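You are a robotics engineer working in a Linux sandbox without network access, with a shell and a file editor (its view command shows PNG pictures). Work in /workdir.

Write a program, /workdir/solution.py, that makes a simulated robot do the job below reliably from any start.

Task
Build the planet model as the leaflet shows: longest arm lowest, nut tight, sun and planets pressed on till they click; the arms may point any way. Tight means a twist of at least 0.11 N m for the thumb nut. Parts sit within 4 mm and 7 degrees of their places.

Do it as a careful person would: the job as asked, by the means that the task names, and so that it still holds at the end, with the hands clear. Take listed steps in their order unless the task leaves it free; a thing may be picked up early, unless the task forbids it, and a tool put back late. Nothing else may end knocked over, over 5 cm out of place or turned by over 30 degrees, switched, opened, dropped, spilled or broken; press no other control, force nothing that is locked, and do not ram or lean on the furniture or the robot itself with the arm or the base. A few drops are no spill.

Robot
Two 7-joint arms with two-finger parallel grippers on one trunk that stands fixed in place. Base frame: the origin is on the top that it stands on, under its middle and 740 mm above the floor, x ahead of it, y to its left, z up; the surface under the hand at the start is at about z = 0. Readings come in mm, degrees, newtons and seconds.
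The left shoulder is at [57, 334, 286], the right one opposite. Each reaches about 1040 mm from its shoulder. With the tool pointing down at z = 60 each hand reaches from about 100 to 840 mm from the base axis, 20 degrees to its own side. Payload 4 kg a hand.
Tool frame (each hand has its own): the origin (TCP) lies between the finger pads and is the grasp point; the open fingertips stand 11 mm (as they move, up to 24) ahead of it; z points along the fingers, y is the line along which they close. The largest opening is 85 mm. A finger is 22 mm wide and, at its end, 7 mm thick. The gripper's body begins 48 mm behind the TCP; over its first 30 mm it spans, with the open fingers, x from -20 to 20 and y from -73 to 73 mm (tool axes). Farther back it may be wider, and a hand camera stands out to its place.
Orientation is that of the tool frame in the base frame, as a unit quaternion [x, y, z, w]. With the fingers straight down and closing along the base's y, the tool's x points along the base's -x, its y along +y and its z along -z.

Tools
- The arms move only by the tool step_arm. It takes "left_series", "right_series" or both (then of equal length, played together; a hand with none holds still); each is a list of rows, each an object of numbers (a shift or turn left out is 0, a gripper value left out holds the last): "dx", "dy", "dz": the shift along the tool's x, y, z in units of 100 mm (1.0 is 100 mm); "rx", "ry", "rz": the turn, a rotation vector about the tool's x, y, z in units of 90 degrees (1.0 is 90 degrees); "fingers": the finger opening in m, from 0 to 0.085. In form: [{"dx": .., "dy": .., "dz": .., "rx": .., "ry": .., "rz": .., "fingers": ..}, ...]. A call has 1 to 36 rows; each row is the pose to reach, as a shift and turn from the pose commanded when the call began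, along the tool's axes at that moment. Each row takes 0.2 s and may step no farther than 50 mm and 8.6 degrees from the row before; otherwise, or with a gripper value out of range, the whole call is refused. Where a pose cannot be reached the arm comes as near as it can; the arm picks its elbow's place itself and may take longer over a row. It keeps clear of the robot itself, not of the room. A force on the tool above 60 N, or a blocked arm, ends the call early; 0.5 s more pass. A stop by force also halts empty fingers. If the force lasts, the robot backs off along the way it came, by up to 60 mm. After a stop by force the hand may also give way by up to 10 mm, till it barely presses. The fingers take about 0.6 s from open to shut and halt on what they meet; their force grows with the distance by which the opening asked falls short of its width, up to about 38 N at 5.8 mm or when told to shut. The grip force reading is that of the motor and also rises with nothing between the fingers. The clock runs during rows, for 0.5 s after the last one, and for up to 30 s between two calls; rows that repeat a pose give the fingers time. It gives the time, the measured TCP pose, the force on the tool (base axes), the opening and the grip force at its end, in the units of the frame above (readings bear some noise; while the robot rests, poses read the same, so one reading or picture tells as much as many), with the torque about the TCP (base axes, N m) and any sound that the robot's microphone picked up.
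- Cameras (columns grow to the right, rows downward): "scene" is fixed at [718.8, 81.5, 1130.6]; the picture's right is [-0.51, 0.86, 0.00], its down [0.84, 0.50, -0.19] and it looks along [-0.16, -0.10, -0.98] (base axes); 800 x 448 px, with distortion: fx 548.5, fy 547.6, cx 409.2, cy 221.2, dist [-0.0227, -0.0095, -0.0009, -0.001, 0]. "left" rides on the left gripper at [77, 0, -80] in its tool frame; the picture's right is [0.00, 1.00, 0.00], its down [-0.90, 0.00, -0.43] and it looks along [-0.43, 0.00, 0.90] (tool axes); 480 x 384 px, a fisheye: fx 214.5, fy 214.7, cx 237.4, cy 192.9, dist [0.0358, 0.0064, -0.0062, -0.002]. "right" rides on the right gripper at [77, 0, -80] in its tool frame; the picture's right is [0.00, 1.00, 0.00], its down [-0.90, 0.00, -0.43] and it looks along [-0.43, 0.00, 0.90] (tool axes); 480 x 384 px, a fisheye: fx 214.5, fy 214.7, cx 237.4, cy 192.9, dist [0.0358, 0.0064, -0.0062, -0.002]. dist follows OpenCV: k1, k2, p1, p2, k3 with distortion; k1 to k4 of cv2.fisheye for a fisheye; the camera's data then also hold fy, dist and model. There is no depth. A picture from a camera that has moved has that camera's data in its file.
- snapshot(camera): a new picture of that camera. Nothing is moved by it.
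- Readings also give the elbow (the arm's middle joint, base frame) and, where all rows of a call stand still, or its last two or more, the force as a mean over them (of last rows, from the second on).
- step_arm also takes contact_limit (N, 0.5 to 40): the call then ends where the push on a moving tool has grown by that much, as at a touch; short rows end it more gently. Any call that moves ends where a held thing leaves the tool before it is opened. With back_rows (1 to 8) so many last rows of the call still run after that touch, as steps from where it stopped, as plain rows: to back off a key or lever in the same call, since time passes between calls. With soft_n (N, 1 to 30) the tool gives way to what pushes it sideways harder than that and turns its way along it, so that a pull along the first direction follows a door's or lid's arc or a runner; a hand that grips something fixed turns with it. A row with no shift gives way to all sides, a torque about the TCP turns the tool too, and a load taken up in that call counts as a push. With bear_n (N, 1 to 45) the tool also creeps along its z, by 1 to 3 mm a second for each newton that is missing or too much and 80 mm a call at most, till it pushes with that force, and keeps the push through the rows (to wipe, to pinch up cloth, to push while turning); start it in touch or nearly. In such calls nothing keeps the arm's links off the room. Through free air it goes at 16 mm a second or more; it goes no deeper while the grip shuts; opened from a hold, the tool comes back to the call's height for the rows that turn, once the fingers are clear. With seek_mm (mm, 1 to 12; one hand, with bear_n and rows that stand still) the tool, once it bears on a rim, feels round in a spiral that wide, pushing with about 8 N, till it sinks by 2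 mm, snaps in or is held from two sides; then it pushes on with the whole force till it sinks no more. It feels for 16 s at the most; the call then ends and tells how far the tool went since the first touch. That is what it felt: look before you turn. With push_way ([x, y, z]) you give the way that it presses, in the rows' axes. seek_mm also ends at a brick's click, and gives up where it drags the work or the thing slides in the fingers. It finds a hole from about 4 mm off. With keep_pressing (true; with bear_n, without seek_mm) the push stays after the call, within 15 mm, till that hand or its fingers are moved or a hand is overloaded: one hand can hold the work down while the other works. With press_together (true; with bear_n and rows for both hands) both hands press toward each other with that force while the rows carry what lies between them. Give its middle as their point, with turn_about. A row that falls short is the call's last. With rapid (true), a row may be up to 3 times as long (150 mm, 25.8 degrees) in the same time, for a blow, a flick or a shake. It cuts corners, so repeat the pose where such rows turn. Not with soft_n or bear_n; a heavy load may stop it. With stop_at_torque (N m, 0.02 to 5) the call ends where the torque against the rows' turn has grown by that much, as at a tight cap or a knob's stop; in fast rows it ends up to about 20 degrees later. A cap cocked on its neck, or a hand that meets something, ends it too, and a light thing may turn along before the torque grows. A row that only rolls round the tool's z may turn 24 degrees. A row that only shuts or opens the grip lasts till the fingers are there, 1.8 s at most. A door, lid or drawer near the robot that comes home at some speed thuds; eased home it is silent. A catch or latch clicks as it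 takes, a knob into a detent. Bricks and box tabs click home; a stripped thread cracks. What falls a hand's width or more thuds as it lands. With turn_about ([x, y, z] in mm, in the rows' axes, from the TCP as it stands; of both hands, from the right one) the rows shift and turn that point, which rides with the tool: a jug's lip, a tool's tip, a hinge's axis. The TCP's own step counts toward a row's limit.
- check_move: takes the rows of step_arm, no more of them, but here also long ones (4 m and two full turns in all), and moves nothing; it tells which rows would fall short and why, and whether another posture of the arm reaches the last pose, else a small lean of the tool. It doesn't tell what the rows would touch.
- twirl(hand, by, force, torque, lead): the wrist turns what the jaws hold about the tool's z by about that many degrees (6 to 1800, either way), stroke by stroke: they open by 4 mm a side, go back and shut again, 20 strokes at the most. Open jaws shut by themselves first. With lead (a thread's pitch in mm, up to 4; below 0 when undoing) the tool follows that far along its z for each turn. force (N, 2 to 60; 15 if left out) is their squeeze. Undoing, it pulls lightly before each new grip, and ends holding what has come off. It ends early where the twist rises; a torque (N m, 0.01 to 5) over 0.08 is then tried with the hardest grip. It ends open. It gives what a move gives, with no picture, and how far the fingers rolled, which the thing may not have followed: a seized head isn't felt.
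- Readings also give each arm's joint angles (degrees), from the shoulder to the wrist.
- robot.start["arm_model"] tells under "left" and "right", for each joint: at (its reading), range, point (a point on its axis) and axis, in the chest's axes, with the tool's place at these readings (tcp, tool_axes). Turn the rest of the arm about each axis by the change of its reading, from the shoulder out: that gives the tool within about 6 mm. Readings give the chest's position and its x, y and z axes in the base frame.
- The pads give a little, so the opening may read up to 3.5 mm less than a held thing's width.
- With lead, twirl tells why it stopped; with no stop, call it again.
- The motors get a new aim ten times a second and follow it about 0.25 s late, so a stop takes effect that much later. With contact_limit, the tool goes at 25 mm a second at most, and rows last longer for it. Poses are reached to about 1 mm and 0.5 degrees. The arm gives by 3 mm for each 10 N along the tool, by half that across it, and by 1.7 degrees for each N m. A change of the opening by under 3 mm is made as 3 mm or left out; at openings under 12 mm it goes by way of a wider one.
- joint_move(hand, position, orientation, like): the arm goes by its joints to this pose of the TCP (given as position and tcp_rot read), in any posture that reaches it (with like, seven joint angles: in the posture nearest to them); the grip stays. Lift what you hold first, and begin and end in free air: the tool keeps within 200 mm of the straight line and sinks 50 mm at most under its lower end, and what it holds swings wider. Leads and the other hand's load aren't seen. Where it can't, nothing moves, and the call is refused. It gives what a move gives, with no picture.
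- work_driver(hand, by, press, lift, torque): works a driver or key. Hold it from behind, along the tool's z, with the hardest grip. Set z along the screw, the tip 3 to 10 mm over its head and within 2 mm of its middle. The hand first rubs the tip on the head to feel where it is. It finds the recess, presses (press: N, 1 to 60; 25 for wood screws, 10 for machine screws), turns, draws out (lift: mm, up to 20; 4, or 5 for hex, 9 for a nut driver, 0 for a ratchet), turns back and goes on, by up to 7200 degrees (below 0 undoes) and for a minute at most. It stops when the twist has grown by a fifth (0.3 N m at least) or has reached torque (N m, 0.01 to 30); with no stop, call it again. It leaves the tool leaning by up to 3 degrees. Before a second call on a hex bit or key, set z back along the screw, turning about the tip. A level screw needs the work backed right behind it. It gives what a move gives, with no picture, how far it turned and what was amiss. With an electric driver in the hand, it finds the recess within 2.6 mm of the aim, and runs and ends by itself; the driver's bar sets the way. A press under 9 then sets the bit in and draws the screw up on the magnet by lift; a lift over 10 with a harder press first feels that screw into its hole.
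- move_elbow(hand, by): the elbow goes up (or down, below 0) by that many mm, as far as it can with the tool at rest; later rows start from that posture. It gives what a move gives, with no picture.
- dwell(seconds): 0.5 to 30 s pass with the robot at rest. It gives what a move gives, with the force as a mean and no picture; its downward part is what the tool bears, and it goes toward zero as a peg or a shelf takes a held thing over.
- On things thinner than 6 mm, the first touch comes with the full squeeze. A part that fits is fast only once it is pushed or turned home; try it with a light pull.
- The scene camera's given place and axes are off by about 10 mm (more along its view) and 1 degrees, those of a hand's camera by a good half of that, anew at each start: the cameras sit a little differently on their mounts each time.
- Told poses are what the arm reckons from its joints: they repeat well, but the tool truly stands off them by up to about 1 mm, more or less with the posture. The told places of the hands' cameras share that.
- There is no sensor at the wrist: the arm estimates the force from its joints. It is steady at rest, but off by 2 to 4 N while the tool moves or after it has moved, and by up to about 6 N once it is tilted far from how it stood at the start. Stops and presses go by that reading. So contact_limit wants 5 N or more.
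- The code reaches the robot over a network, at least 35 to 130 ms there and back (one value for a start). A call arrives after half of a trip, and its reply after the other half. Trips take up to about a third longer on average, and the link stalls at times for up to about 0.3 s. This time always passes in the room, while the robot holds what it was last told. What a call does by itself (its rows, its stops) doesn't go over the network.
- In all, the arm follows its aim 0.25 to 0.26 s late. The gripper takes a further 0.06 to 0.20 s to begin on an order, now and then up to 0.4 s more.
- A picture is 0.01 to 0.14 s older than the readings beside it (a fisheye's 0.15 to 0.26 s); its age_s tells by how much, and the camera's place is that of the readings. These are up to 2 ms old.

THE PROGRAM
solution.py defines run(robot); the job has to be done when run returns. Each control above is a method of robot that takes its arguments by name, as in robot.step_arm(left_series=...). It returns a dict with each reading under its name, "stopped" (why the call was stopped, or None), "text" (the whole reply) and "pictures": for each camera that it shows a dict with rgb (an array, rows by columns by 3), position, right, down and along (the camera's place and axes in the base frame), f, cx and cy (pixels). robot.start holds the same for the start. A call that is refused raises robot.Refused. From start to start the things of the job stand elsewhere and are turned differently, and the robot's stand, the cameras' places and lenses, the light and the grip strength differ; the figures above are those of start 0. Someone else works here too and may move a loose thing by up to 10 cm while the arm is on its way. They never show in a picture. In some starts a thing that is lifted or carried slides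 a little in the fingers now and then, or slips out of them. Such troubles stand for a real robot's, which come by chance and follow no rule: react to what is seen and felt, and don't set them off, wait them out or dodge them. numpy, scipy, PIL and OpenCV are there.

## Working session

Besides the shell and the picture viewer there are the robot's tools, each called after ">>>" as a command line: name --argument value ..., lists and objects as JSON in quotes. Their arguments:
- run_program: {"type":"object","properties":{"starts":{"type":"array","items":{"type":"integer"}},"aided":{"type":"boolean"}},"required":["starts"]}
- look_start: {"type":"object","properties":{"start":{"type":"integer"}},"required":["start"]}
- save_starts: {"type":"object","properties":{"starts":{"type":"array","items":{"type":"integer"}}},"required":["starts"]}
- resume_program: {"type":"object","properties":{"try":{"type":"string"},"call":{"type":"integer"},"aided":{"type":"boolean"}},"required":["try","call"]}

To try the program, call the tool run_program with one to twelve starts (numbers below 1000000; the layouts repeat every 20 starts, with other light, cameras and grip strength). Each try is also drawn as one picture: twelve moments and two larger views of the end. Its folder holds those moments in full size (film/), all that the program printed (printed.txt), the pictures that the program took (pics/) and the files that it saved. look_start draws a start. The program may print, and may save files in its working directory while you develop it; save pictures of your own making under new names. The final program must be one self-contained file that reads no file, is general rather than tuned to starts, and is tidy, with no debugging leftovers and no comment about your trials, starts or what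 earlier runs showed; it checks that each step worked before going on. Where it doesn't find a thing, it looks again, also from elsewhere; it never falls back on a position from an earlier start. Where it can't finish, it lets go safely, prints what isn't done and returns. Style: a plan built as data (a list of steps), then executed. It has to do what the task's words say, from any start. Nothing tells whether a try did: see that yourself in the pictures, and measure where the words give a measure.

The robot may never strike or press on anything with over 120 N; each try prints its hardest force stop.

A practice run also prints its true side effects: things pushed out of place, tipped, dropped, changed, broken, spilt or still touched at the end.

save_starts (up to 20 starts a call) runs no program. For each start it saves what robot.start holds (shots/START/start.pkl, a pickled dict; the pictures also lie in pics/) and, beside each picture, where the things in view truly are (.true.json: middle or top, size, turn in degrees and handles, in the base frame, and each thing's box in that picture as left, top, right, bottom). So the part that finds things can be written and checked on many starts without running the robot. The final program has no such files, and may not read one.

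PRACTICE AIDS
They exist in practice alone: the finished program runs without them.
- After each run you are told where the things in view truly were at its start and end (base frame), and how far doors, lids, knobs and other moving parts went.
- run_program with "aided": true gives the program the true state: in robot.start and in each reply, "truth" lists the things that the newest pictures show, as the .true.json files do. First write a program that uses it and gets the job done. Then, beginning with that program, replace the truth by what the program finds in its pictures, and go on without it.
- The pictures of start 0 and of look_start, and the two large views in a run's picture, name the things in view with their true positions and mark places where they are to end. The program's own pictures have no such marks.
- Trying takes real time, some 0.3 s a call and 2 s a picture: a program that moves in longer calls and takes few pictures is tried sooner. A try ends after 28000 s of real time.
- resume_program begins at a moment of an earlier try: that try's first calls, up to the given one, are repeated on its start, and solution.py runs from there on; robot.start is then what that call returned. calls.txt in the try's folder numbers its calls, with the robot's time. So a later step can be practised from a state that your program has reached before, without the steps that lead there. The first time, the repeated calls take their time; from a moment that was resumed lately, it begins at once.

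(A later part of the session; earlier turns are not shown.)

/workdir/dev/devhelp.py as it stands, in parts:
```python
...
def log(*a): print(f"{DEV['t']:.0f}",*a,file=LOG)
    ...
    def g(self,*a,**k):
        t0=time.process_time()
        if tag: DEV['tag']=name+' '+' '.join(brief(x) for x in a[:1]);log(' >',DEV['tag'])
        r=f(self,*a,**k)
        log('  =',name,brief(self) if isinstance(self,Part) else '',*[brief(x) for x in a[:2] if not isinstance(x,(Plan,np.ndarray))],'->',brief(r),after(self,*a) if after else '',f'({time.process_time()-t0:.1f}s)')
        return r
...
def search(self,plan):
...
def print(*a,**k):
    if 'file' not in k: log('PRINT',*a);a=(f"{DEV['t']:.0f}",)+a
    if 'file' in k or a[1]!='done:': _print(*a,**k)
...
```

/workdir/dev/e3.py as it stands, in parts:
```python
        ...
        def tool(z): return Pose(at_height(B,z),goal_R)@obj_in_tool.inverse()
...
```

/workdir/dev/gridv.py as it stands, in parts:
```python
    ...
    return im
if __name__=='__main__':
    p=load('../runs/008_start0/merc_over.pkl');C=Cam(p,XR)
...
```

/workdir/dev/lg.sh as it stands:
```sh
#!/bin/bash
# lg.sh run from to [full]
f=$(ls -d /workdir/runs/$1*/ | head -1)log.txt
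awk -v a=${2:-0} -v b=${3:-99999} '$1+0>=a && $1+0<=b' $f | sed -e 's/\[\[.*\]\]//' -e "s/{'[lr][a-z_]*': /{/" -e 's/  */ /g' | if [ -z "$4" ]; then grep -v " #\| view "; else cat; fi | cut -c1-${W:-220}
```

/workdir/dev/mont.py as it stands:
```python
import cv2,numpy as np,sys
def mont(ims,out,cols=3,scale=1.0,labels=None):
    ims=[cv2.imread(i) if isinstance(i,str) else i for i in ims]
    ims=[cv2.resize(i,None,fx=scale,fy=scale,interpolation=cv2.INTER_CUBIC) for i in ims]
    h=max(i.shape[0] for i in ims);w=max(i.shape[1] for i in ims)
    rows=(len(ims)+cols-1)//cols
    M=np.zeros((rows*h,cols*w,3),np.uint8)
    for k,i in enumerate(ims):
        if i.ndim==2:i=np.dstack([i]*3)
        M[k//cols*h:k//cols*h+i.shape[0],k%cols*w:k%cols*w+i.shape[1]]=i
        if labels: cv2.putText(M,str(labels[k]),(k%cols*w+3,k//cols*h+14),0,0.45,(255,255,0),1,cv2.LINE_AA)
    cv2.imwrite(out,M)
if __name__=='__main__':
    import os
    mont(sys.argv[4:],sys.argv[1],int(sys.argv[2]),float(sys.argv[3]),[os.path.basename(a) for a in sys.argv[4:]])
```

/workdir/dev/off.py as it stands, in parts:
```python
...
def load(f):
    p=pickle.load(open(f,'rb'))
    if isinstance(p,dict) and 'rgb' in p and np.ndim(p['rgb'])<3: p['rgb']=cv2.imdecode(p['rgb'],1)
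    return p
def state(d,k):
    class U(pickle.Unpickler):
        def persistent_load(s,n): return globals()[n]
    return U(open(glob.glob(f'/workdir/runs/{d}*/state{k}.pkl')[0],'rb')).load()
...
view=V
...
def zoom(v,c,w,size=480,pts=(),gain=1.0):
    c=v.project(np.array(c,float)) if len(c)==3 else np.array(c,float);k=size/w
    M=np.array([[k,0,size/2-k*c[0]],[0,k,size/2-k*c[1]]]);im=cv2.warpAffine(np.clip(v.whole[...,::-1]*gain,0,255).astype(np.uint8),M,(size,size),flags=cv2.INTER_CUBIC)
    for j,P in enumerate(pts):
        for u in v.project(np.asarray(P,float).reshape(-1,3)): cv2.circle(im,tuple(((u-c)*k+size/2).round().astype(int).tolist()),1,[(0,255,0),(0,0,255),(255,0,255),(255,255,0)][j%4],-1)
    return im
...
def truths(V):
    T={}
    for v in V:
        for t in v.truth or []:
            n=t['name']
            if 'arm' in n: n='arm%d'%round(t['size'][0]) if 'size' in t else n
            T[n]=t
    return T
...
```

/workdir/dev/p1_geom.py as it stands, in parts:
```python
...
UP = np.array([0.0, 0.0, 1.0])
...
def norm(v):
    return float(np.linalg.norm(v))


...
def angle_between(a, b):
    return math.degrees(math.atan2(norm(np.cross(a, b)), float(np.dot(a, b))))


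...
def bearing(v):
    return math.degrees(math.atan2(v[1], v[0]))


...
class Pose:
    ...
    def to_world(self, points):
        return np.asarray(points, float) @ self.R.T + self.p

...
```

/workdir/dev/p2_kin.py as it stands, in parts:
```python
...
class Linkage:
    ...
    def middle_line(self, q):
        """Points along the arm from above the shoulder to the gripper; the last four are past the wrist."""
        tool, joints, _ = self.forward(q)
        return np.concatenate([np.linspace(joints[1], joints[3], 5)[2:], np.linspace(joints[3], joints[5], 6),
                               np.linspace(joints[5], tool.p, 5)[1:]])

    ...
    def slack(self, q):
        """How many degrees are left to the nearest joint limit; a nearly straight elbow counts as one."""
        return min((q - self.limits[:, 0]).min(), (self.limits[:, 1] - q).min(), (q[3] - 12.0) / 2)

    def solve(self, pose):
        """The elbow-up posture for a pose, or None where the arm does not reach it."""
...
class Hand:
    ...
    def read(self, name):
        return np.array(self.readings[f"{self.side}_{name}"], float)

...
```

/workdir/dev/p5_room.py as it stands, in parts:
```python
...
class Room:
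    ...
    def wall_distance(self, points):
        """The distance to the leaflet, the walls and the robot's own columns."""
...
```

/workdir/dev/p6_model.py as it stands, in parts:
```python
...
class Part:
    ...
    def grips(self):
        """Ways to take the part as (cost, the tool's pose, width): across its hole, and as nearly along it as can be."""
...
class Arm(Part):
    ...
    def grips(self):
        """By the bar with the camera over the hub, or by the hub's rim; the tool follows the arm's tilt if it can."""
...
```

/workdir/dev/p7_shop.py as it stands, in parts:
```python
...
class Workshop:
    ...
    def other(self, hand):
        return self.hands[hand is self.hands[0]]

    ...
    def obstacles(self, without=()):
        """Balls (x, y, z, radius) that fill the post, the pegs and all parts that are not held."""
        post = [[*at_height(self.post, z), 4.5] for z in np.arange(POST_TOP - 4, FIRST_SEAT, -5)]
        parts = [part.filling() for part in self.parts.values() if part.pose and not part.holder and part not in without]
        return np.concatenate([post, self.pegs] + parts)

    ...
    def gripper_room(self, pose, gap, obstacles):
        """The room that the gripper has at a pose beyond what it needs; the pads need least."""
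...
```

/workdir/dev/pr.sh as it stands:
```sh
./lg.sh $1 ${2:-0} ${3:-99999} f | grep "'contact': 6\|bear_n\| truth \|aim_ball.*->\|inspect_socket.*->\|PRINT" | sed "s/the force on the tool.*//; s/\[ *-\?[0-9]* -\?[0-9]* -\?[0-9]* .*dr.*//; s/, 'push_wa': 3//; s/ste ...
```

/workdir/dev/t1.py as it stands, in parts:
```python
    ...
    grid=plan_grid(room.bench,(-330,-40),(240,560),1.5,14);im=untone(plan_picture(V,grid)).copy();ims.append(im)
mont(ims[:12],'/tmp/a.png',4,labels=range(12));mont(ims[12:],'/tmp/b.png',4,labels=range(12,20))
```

```bash
cd /workdir/dev; ./lg.sh 031_start1 100 120 f | grep "#" | tail -5;  ./lg.sh 031_start7 110 129 f | grep "#"| tail -4; echo; ./lg.sh 031_start3 100 230 | grep -v "search\|choose" | head -24; echo;  ./lg.sh 031_start5 300 400 | grep -v "search\|choose" | head -20
```

```text
113 #86 r step_ {3} p=[ 68.9 -185.3 341.1] F=[0.8 1.9 1.2] gap=85.2 [] [ 56 -25 -15 117 -6 87 28] dr91 wall24
114 #87 r move_ {'by': 200} p=[ 69. -185. 341.1] F=[0.7 1.4 1.3] gap=85.2 ['right hand out of reach, approached as far as the arm can: row 1'] [ 56 -25 -15 117 -6 87 28] dr89 wall26
115 #88 r step_ {3} p=[ 19.5 -234.4 338.4] F=[0.7 0.6 0.9] gap=85.2 [] [ 64 -34 -16 120 -9 92 35] dr183 wall-21
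116 #89 r move_ {'by': 200} p=[ 19.9 -234. 338.9] F=[-0.3 0. 0.3] gap=85.2 ['right hand out of reach, approached as far as the arm can: row 1'] [ 76 -32 -13 120 -7 91 26] dr137 wall8
117 #90 r step_ {1} p=[ 20.2 -234.8 304.1] F=[ 0.5 -1.8 0.5] gap=85.2 [] [ 75 -32 -14 126 -8 85 26] dr139 wall6
123 #88 r move_ {'by': 200} p=[ 62.1 -176.5 342.3] F=[ 2.4 -0.6 0.5] gap=85.1 ['right hand out of reach, approached as far as the arm can: row 1'] [ 71 -22 -9 116 -4 86 20] dr47 wall58
125 #89 r step_ {3} p=[ 11.6 -225.4 339. ] F=[-0.9 0. 1.7] gap=85.1 [] [ 78 -30 -14 119 -7 90 24] dr128 wall25
126 #90 r move_ {'by': 200} p=[ 11.8 -225.6 338.9] F=[-1.4 0.2 1.1] gap=85.1 ['right hand out of reach, approached as far as the arm can: row 1'] [ 94 -29 -8 119 -4 89 13] dr69 wall72
127 #91 r step_ {1} p=[ 13.1 -224.9 303.9] F=[0.5 0.7 1.5] gap=85.1 [] [ 93 -28 -9 126 -4 82 13] dr72 wall71

114 PRINT done: find the base and the parts
114 STEP 0 put the Neptune arm on the post after call 87
114 > pick Neptune arm
114 > locate Neptune arm
151 = locate Neptune arm -> [v28 v29] <[ 379.1 -378.3 13.4] tilt1@-97 x@90>true[ 379. -378. 12.5] tilt0 yaw90.0 (0.6s)
159 = pick Neptune arm -> None <[70.3 0.1 19.8] tilt179@171 x@180>11.9 (0.8s)
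160 = fit_in_hand Neptune arm v31 -> 0.76 <[70.3 0.1 20.3] tilt179@14 x@-180> (0.0s)
160 = best_goal Neptune arm -> None (0.0s)
160 > set_down Neptune arm
172 truth ('del base', [469.0, -29.0, 74.0], 0, -173.0) ('tune arm', [384.0, 227.0, 51.0], 2, -171.0)
176 = set_down Neptune arm -> None <[477.6 240.8 14. ] tilt0@-155 x@-172> (0.5s)
176 > pick Neptune arm
176 > locate Neptune arm
187 = locate Neptune arm -> [v32 v33] <[476.8 242.8 12.7] tilt0@-148 x@-171>true[476.9 241.5 12.5] tilt0 yaw-171.0 (0.7s)
196 = pick Neptune arm -> None <[47.9 -0.1 20.7] tilt179@93 x@-180>11.9 (0.9s)
197 = fit_in_hand Neptune arm v35 -> 0.83 <[47.5 0.4 20.6] tilt176@19 x@-179> (0.0s)
197 = best_goal Neptune arm -> None (0.0s)
197 > set_down Neptune arm
203 truth ('del base', [469.0, -29.0, 74.0], 0, -173.0) ('tune arm', [493.0, 356.0, 51.0], 3, 81.0)
208 = set_down Neptune arm -> None <[476.7 263.8 13. ] tilt0@111 x@81> (0.2s)
208 > pick Neptune arm
208 > locate Neptune arm
213 = locate Neptune arm -> [v36 v37] <[476.4 265. 14.8] tilt6@5 x@81>true[479.9 263.4 11.5] tilt7 yaw80.0 (0.5s)
222 = pick Neptune arm -> None <[48.1 -0.2 19.7] tilt177@-104 x@-180>11.9 (0.7s)

302 = thread_on Neptune arm <[466.8 70.3 32.6] tilt0@0 x@-60> -> None (0.3s)
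306 > confirm Neptune arm
307 = confirm Neptune arm left -> None [0.67 0.87]true[465.5 70.5 32.5] tilt0 yaw-60.0 (0.0s)
307 PRINT done: put the Neptune arm on the post
307 STEP 1 put the Uranus arm on the post after call 215
307 > pick Uranus arm
307 > locate Uranus arm
326 = locate Uranus arm -> [v46 v47] <[330. -4.7 13.3] tilt0@-121 x@-135>true[330.3 -4.7 12. ] tilt0 yaw-135.0 (0.7s)
335 = pick Uranus arm -> None <[ 0.4 0. 17.1] tilt180@-101 x@0>49.9 (0.9s)
337 = fit_in_hand Uranus arm v49 -> 0.82 <[ 0.3 -0.1 16.7] tilt179@41 x@-0> (0.0s)
337 = best_goal Uranus arm -> None (0.1s)
337 > set_down Uranus arm
344 truth ('del base', [467.0, 71.0, 74.0], 0, 45.0) ('anus arm', [189.0, -226.0, 47.0], 0, -77.0)
348 = set_down Uranus arm -> None <[ 170.8 -147.4 13.4] tilt0@-110 x@-77> (0.3s)
348 > pick Uranus arm
348 > locate Uranus arm
353 = locate Uranus arm -> [v50 v51] <[ 170.1 -147.5 13.6] tilt0@-35 x@-77>true[ 170.8 -147.1 12. ] tilt0 yaw-77.0 (0.4s)
362 = pick Uranus arm -> None <[-0.2 0. 16.9] tilt180@97 x@-0>49.9 (0.8s)
363 = fit_in_hand Uranus arm v53 -> 0.90 <[-0.2 -0.1 16.9] tilt180@82 x@-0> (0.0s)
363 = best_goal Uranus arm -> None (0.1s)
```

```bash
cd /workdir/dev; cat >> off.py <<'E'

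def at_view(d,k,n):
    """builder of step k with the part states of view n"""
    b=state(d,k);p=load(glob.glob(f'/workdir/runs/{d}*/v{n:03d}.pkl')[0]);H={h.side:h for h in b.hands}
    for name,(pose,holder,grip,mounted) in p['parts'].items():
        q=b.parts[name];q.pose=pose and Pose(*pose);q.holder=H.get(holder);q.grip=grip and Pose(*grip);q.mounted=mounted
    h=H[p['side']];h.readings[h.side+'_position']=p['tcp'];h.readings[h.side+'_tcp_rot']=p['quat'];h.readings[h.side+'_finger_gap']=p['gap'];h.aim=h.pose;b.post=p['post']
    return b
def why(b,hand,pose):
    q=hand.links.solve(pose)
    if q is None: return 'noIK'
    L=hand.links.middle_line(q)
    return 'q%s slack%.0f wall%.0f low%.0f other%.0f'%(q.round(),hand.links.slack(q)-3,b.room.wall_distance(L[:-4]).min()-75,L[:-4,2].min()-90,np.linalg.norm(L[:,None]-b.resting[b.other(hand)][1],axis=-1).min()-180)
E
cat > t.py <<'E'
exec(open('/workdir/dev/off.py').read())
for d,k,n,name in (('031_start5',1,47,'Uranus arm'),('031_start5',1,51,'Uranus arm'),('031_start4',5,77,'Earth arm'),('031_start6',4,79,'Mars arm')):
    b=at_view(d,k,n);p=b.parts[name];print(d,p.pose.p.round(),round(bearing(p.pose.R[:,0])),round(angle_between(p.pose.R[:,2],UP)),[r[0].p.round() for r in b.resting.values()])
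    G=[g for g in sorted(p.grips(),key=lambda g:g[0]) if g[2]==12][:2]
    for c,pose,w in G:
        print('  ',round(c),pose.p.round(),'room %.1f %.1f'%(b.gripper_room(pose,w,b.obstacles([p])),b.gripper_room(pose,w+16,b.obstacles())),*[h.side[0]+' '+why(b,h,pose) for h in b.hands])
E
python3 t.py; ./lg.sh 031_start2 1090 1800 | grep "PRINT\|aim_ball.*->\|measure_arms.*->\|inspect.*->\|set_down.*->" | cut -c1-180; ./lg.sh 031_start2 2560 2602 f | grep "#\|choose\|locate" | tail -7 | cut -c1-250
```

```text
031_start5 [329.  -6.  11.] -135 2 [array([323., 452., 340.]), array([ 323., -453.,  340.])]
   0 [296. -40.  32.] room -16.7 -17.0 l q[  57.   41.    0.  106.   -2.   35. -100.] slack36 wall20 low252 other228 r q[ 49.  36.   0. 120.  -5.  25.   0.] slack22 wall32 low252 other294
   1 [295. -40.  32.] room -15.6 -17.4 l q[  57.   40.    0.  107.   -1.   34. -101.] slack35 wall21 low252 other227 r q[ 50.  36.   0. 120.  -2.  25.  -3.] slack22 wall32 low252 other289
031_start5 [ 171. -147.   13.] -77 0 [array([323., 452., 340.]), array([ 323., -453.,  340.])]
   0 [ 182. -194.   34.] room -2.7 -5.0 l noIK r noIK
   0 [ 182. -194.   34.] room -2.7 -5.0 l noIK r noIK
031_start4 [230. 317.   6.] 130 0 [array([323., 453., 340.]), array([ 345., -380.,  340.])]
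   0 [199. 354.  26.] room 0.6 -1.0 l noIK r q[  78.   70.    0.   37.    0.   73. -129.] slack9 wall-6 low246 other-20
   0 [199. 354.  26.] room 0.7 -0.9 l noIK r q[  78.   70.    0.   37.    0.   73. -129.] slack9 wall-6 low246 other-21
031_start6 [ 288. -362.   15.] -178 1 [array([323., 453., 340.]), array([ 323., -452.,  340.])]
   0 [ 240. -364.   35.] room 5.8 4.0 l q[ 76.  77.   0.  19.   0.  85. -77.] slack1 wall-6 low243 other-63 r noIK
   1 [ 240. -363.   35.] room 5.7 3.7 l q[ 75.  76.   0.  22.   0.  83. -77.] slack2 wall-2 low247 other-60 r noIK
1094 = inspect_socket Mercury -> None <[-0.5 -0. 18.1] tilt180@-19 x@-150> (0.3s)
1128 = measure_arms -> None [80, -120, 60, -87, 152, 88, -122, 1] (0.5s)
1128 PRINT the pin of the Mercury arm is not where it was
1154 = inspect_socket Mercury -> None <[-0.5 -0. 18.1] tilt180@-19 x@-150> (0.4s)
1191 = measure_arms -> None [80, -120, 60, -87, 152, 88, -123, 1] (0.5s)
1191 PRINT the pin of the Mercury arm is not where it was
1220 = inspect_socket Mercury -> None <[-0.5 -0. 18.1] tilt180@-19 x@-150> (0.4s)
1240 = aim_ball Mercury <[515.1 -20.7 117. ] tilt0@0 x@-30> -> [516.63 -22. 115.75] [0.64 [ 1.5 -1.3 -0.25]] (0.3s)
1252 PRINT done: press Mercury on
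1298 PRINT the left hand did not get there: out of reach
1343 = inspect_socket Venus -> None <[-4.8 -0. 21.2] tilt98@-179 x@-170> (0.2s)
1370 = set_down Venus -> None <[500.8 316.3 15.5] tilt46@-138 x@-140> (0.2s)
1432 = inspect_socket Venus -> None <[ 4.2 -0. 21.6] tilt171@31 x@-117> (0.2s)
1455 = aim_ball Venus <[449.7 -66.6 118.3] tilt0@0 x@160> -> [450.19 -66.85 115.87] [0.62 [ 0.47 -0.24 -0.13]] (0.2s)
1505 PRINT Venus did not click
1560 = inspect_socket Venus -> None <[ 0.7 -0. 17.3] tilt112@117 x@39> (0.2s)
1580 = set_down Venus -> None <[ 576.1 -208.2 16.6] tilt51@-104 x@-32> (0.2s)
1635 = inspect_socket Venus -> None <[-3.4 -0. 17. ] tilt124@98 x@12> (0.2s)
1655 = set_down Venus -> None <[ 576.3 -209.3 15.9] tilt39@-85 x@-1> (0.2s)
1707 = inspect_socket Venus -> None <[-3.9 -0. 17.2] tilt111@177 x@169> (0.2s)
1725 = set_down Venus -> None <[ 576.2 -209. 16.5] tilt49@-164 x@-159> (0.2s)
1772 = inspect_socket Venus -> None <[-3.8 -0. 17.8] tilt156@-176 x@-171> (0.2s)
1796 = measure_arms -> None [80, -120, 61, -86, 153, 89, -132, -15] (0.2s)
1796 PRINT the pin of the Venus arm is not where it was
2591 > locate sun
2591 = choose_grasp sun -> [right <[647.3 -64.7 43.2] tilt180@0 x@-75> 48.00] (0.0s)
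2593 #1801 l step_ {8} p=[419. 317.3 257.4] F=[ 0.9 -0.9 -0.4] gap=30.4 [] [ 18 10 18 105 -3 65 39] dr20 wall291
2596 #1802 l step_ {7} p=[335.4 436.4 329.6] F=[-0.7 -2.2 -0.8] gap=30.4 [] [ 8 -3 29 105 1 78 2] dr9 wall265
2596 #1803 l step_ {1} p=[323.2 452.2 339.6] F=[-0.5 -1.7 0.2] gap=30.4 [] [ 7 -4 30 104 2 80 -2] dr13 wall265
2597 #1804 r move_ {'by': 200} p=[ 323. -452.4 339.7] F=[-0.5 -2.1 0.7] gap=85.2 ['right hand out of reach, approached as far as the arm can: row 1'] [ 96 7 131 104 175 -80 -168] dr60 wall353
2600 #1805 r step_ {8} p=[ 455.6 -240.7 268.5] F=[ 0.1 -1.8 -0.9] gap=85.2 ['right hand out of reach, approached as far as the arm can: row 7 (row 7: joint 6, 7 at its end (1 is'] [ 56 68 123 97 119 -117 -175] dr408 wall
```

```bash
cd /workdir/dev; grep "#" ../runs/031_start2/log.txt | awk '$3=="r"' | sed 's/.*#//; s/F=.*\] \[\([^]]*\)\] dr/ [\1] dr/; s/{.*}//; s/  */ /g' | awk -F'[][]' '{split($4,q," "); if ((q[3]>60||q[3]<-60||q[5]>130||q[5]<-130) && !f) {f=1; for(i=n-5;i<n;i++) print L[i]}; if(f && c++<8) print; L[n++]=$0}' | cut -c1-140; echo; ./lg.sh 031_start2 1290 1298 f | grep "#" | tail -3 | cut -c1-330; ./lg.sh 031_start8 1565 1575 f | grep "#" | tail -3| cut -c1-330; ./pr.sh 031_start2 1455 1505 | cut -c1-130;  ./lg.sh 031_start8 1570 1660 | grep -v search | cut -c1-160 | head -20; ./lg.sh 031_start3 2300 2560 | grep "pick.*->\|best_goal\|inspect.*->\|locate.*->"| cut -c1-160 | head -8
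```

```text
1106 r step_ p=[ 550.5 -220. 48.8] [ -1 46 -5 136 19 -45 5] dr18 wall238
1107 r step_ p=[ 564.2 -212.8 32.9] [ 1 48 -4 133 18 -45 5] dr17 wall253
1108 r step_ p=[ 564.3 -212.9 33.2] [ 1 48 -4 133 18 -45 5] dr17 wall253
1109 r step_ p=[ 564.3 -212.8 33.3] [ 1 48 -4 133 18 -45 5] dr17 wall253
1110 r step_ p=[ 564.4 -212.9 77.4] [ 0 40 -6 133 19 -38 3] dr22 wall257
1111 r step_ p=[ 481.4 -102.8 254.8] [ -52 82 -100 116 55 34 18] dr428 wall-13
1112 r move_ p=[ 480.8 -101.9 254.3] [-50 53 -69 117 -35 26 102] dr252 wall61
1113 r step_ p=[457.5 -73. 303. ] [-50 61 -76 115 -35 32 111] dr296 wall34
1114 r move_ p=[457.9 -72.6 302.8] [-14 33 -10 116 -77 76 145] dr28 wall263
1115 r step_ p=[449.2 -61.7 318.2] [-14 34 -11 115 -77 79 147] dr33 wall261
1130 r step_ p=[ 495.7 -109.9 228.6] [ -2 34 0 99 -55 72 98] dr0 wall284
1131 r step_ p=[ 556. -174.7 109.6] [ 19 49 22 74 -31 77 40] dr62 wall260
1132 r step_ p=[ 585.4 -206.6 50.7] [ 26 63 31 58 -24 85 14] dr81 wall314

1292 #833 l step_ {3} p=[649.9 246.2 200.5] F=[-2.3 2. -3.5] gap=33.6 [] [-36 37 -46 112 -10 -1 10] dr135 wall122
1297 #834 l move_ {'by': 200} p=[655.5 247.9 201.8] F=[-3.6 1.6 -2.5] gap=33.6 ['left hand out of reach, approached as far as the arm can: row 1'] [-21 31 -23 113 78 -14 -84] dr61 wall193
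1298 #835 l step_ {3} p=[639. 257.4 198. ] F=[-3.6 2. -3.3] gap=33.6 [] [ -9 30 0 120 64 -35 -49] dr1 wall237
1573 #1046 l step_ {4} p=[ 419.2 -183.6 126.9] F=[ 0.5 1.1 -0.1] gap=24.5 [] [ 68 54 32 58 -26 74 -111] dr79 wall178
1574 #1047 l step_ {1} p=[ 419.2 -183.6 126.9] F=[ 0.5 1.1 -0.1] gap=30.4 [] [ 68 54 32 58 -26 74 -111] dr79 wall178
1575 #1048 l step_ {1} p=[ 413.7 -189.3 168.6] F=[1.6 0.1 1. ] gap=30.4 [] [ 68 52 32 54 -25 79 -112] dr73 wall191

1455 = aim_ball Venus <[449.7 -66.6 118.3] tilt0@0 x@160> -> [450.19 -66.85 115.87] [0.62 [ 0.47 -0.24 -0.13]] (0.2s)
1461 #959 l {12 'contact': 6} p=[444. -71.6 144.5] F=[ 0.2 -0.8 1. ] gap=17.6 [' ([480 -20 74] 0 90) ([471 -35 99] 1 -122)
1475 #960 l {4 'bear_n': 10 'seek_mm': 3} p=[443.5 -69.4 138.6] F=[-0.2 0. 1.8] gap=17.6 [': [-0.3 2.6 -5.4]' ' ([480 -20 74] 0 90
1476 #961 l {4 'bear_n': 9 'soft_n': 3} p=[443.5 -70.5 137.7] F=[-1.4 0.8 8.4] gap=17.6 []  ([480 -20 74] 0 90) ([468 -33 99] 2 -1
1478 #962 l {4 'bear_n': 13 'soft_n': 3} p=[444.2 -71. 137.2] F=[-1.4 0.8 12.8] gap=17.6 []  ([480 -20 74] 0 90) ([468 -34 99] 3 -
1479 #963 l {4 'bear_n': 17 'soft_n': 3} p=[444.6 -71.5 137. ] F=[-2.2 0.8 17.5] gap=17.6 []  ([480 -20 74] 0 90) ([468 -34 99] 3 
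1480 #964 l {4 'bear_n': 21 'soft_n': 3} p=[444.9 -71.8 136.9] F=[-2.1 0.2 20.6] gap=17.6 []  ([480 -20 74] 0 90) ([469 -34 98] 3 
1482 #965 l {4 'bear_n': 25 'soft_n': 3} p=[445.3 -72.2 136.6] F=[-2.3 -0.3 24.7] gap=17.6 []  ([480 -20 74] 0 90) ([469 -34 98] 3
1483 #966 l {4 'bear_n': 29 'soft_n': 3} p=[445.8 -73.1 136.1] F=[-2.2 1.1 29.5] gap=17.6 []  ([480 -20 74] 0 90) ([469 -35 98] 4 
1504 #983 l {9 'contact': 6} p=[450.1 -66.7 142.4] F=[-1. -0.1 -1.2] gap=0 []  ([480 -20 74] 0 90) ([469 -33 99] 0 -133)
1505 PRINT Venus did not click
1575 PRINT the left hand did not get there: out of reach
1579 > pick Uranus
1579 > locate Uranus
1579 = choose_grasp Uranus -> [right <[ 418.7 -184. 124.5] tilt180@0 x@75> 20.60] (0.0s)
1594 = choose_grasp Uranus -> [right <[ 287.3 -100.4 31.7] tilt180@0 x@0> 20.60] (0.6s)
1601 = find_socket Uranus [v167 v168] -> None 0.16 (0.0s)
1601 = locate Uranus -> [v167 v168] <[281.3 -99.9 11. ] tilt0@-177 x@0>true[281. -99. 10.] tilt55 yaw97.0 (1.2s)
1601 = choose_grasp Uranus -> [right <[287.3 -99.9 31.3] tilt180@0 x@0> 20.60] (1.4s)
1617 = pick Uranus -> None <[-6.1 0. 19.5] tilt180@45 x@-0>20.5 (2.7s)
1617 > inspect_socket Uranus
1627 = fit_in_hand Uranus v170 -> 0.75 <[-6.2 -0. 19.4] tilt180@45 x@-0> (0.0s)
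1642 = find_socket Uranus [v171] -> None 0.36 (0.0s)
1642 = inspect_socket Uranus -> None <[-6.2 -0. 19.4] tilt90@34 x@-56> (0.2s)
1642 = best_goal Uranus -> None (0.0s)
1642 > set_down Uranus
1650 PRINT the right hand has no free way to [ 517. -266. 54.]
1653 > inspect_socket Uranus
1655 = fit_in_hand Uranus v172 -> 0.73 <[-6.2 -0. 19.4] tilt90@34 x@-56> (0.0s)
2305 = locate Neptune -> [v269 v270] <[366.1 368. 18.8] tilt0@16 x@0>true[366. 367. 18.] tilt0 yaw-74.0 (0.4s)
2317 = pick Neptune -> None <[ 0.1 -0. 15.6] tilt180@-19 x@15>20.8 (0.6s)
2335 = inspect_socket Neptune -> None <[ 0.1 0. 15.5] tilt180@-19 x@15> (0.2s)
2335 = best_goal Neptune -> None (0.3s)
2370 = locate Neptune -> [v274 v275] <[452.2 163.6 19.5] tilt0@-29 x@0>true[451. 164. 18.] tilt0 yaw-111.0 (0.5s)
2390 = pick Neptune -> None <[-0.4 -0. 16. ] tilt180@20 x@-30>20.5 (0.9s)
2410 = inspect_socket Neptune -> None <[-0.7 -0. 15.5] tilt180@20 x@-30> (0.2s)
2410 = best_goal Neptune -> None (0.3s)
```

```bash
cd /workdir/dev; ./pr.sh 031_start8 1540 1575 | cut -c1-190; cat > t.py <<'E'
exec(open('/workdir/dev/off.py').read())
import re
def insp(d):
    out=[]
    for l in open(glob.glob(f'/workdir/runs/{d}*/log.txt')[0]):
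        m=re.search(r'= find_socket (\w+) \[v(\d+)\] -> (.*) \(',l)
        if m: out.append((m[1],int(m[2]),m[3]))
    return out
if __name__=='__main__':
  ims=[]
  for d in ('031_start2','031_start8','031_start3'):
    for name,n,res in insp(d):
        v=view(d,n);T=truths([v]);t=[x for k,x in T.items() if name.lower() in k]
        s=np.array([float(x) for x in re.findall(r'-?\d+\.?\d*',res)[:3]]) if '[' in res else None
        if t and s is not None and not(name=='Neptune' and n>290): print(d[-1],name,n,'true tilt',t[0]['tilt'],'measured %.1f'%angle_between(s,-UP))
        if name in('Venus','Mercury','Uranus') and d!='031_start3':
            c=v.tool.to_world([62,0,-15]);im=zoom(v,c,90,240,gain=1.5);cv2.putText(im,f'{d[-1]} {n} {res}',(2,14),0,.4,(0,255,0));ims.append(im)
  ims+=[ims[0]*0]*(-len(ims)%6)
  cv2.imwrite('/tmp/a.png',np.vstack([np.hstack(ims[i:i+6]) for i in range(0,len(ims),6)]))
E
python3 t.py; cp t.py tinsp.py
```

```text
1548 = aim_ball Uranus <[ 412.3 -188.4 120. ] tilt0@0 x@130> -> [ 415.12 -187.1 115.89] [0.78 [ 2.85 1.28 -0.11]] (0.2s)
1552 #1029 l {12 'contact': 6} p=[ 415.3 -187.8 136. ] F=[-0.2 0. 3. ] gap=20.8 [' ([480 -20 74] 0 90) ([415 -188 120] 0 -74) ([450 -97 74] 2 -111)
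1553 #1030 l {4 'bear_n': 9 'soft_n': 3} p=[ 415.2 -188. 134.7] F=[-1.5 -0.9 6.5] gap=20.8 []  ([480 -20 74] 0 90) ([415 -189 119] 0 -74) ([450 -97 74] 2 -111)
1554 #1031 l {4 'bear_n': 13 'soft_n': 3} p=[ 416.2 -188.7 132.9] F=[-0.5 1. 10.2] gap=20.8 []  ([480 -20 74] 0 90) ([415 -190 117] 1 -74) ([450 -97 73] 3 -111)
1556 #1032 l {4 'bear_n': 17 'soft_n': 3} p=[ 416.2 -190.1 130. ] F=[-0.9 -1.4 16.1] gap=20.8 []  ([480 -21 75] 1 90) ([415 -191 115] 1 -74) ([450 -98 72] 4 -111)
1557 #1033 l {4 'bear_n': 21 'soft_n': 3} p=[ 414.9 -192.5 126.6] F=[-1.6 -3.3 17.8] gap=20.8 []  ([480 -23 76] 2 90) ([414 -193 111] 1 -74) ([450 -100 72] 6 -111)
1559 #1034 l {4 'bear_n': 25 'soft_n': 3} p=[ 414.2 -195.3 121.6] F=[-2.8 -6.6 20.6] gap=20.8 []  ([480 -26 79] 5 90) ([413 -197 106] 2 -74) ([450 -102 71] 8 -112)
1560 #1035 l {4 'bear_n': 29 'soft_n': 3} p=[ 416.2 -192.3 109.2] F=[ 1. 0.3 17. ] gap=20.5 []  ([479 -28 81] 6 90) ([416 -192 95] 63 -52) ([449 -104 70] 10 -111)
1575 PRINT the left hand did not get there: out of reach
2 Earth 195 true tilt 80 measured 84.9
2 Mars 203 true tilt 79 measured 87.1
2 Jupiter 211 true tilt 80 measured 84.9
2 Saturn 219 true tilt 80 measured 85.4
2 Uranus 227 true tilt 148 measured 98.6
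2 Uranus 242 true tilt 84 measured 88.3
2 Neptune 250 true tilt 80 measured 85.4
8 Earth 120 true tilt 39 measured 148.4
8 Earth 130 true tilt 124 measured 120.7
8 Mars 138 true tilt 80 measured 86.6
8 Jupiter 146 true tilt 81 measured 84.2
8 Saturn 154 true tilt 80 measured 87.1
8 Uranus 163 true tilt 81 measured 86.6
3 Earth 233 true tilt 80 measured 86.6
3 Mars 241 true tilt 80 measured 88.9
3 Jupiter 249 true tilt 80 measured 75.0
3 Saturn 257 true tilt 80 measured 87.1
3 Uranus 265 true tilt 80 measured 87.1
3 Neptune 273 true tilt 79 measured 85.4
3 Neptune 278 true tilt 80 measured 84.9
3 Neptune 283 true tilt 80 measured 86.6
3 Neptune 288 true tilt 80 measured 84.9
```

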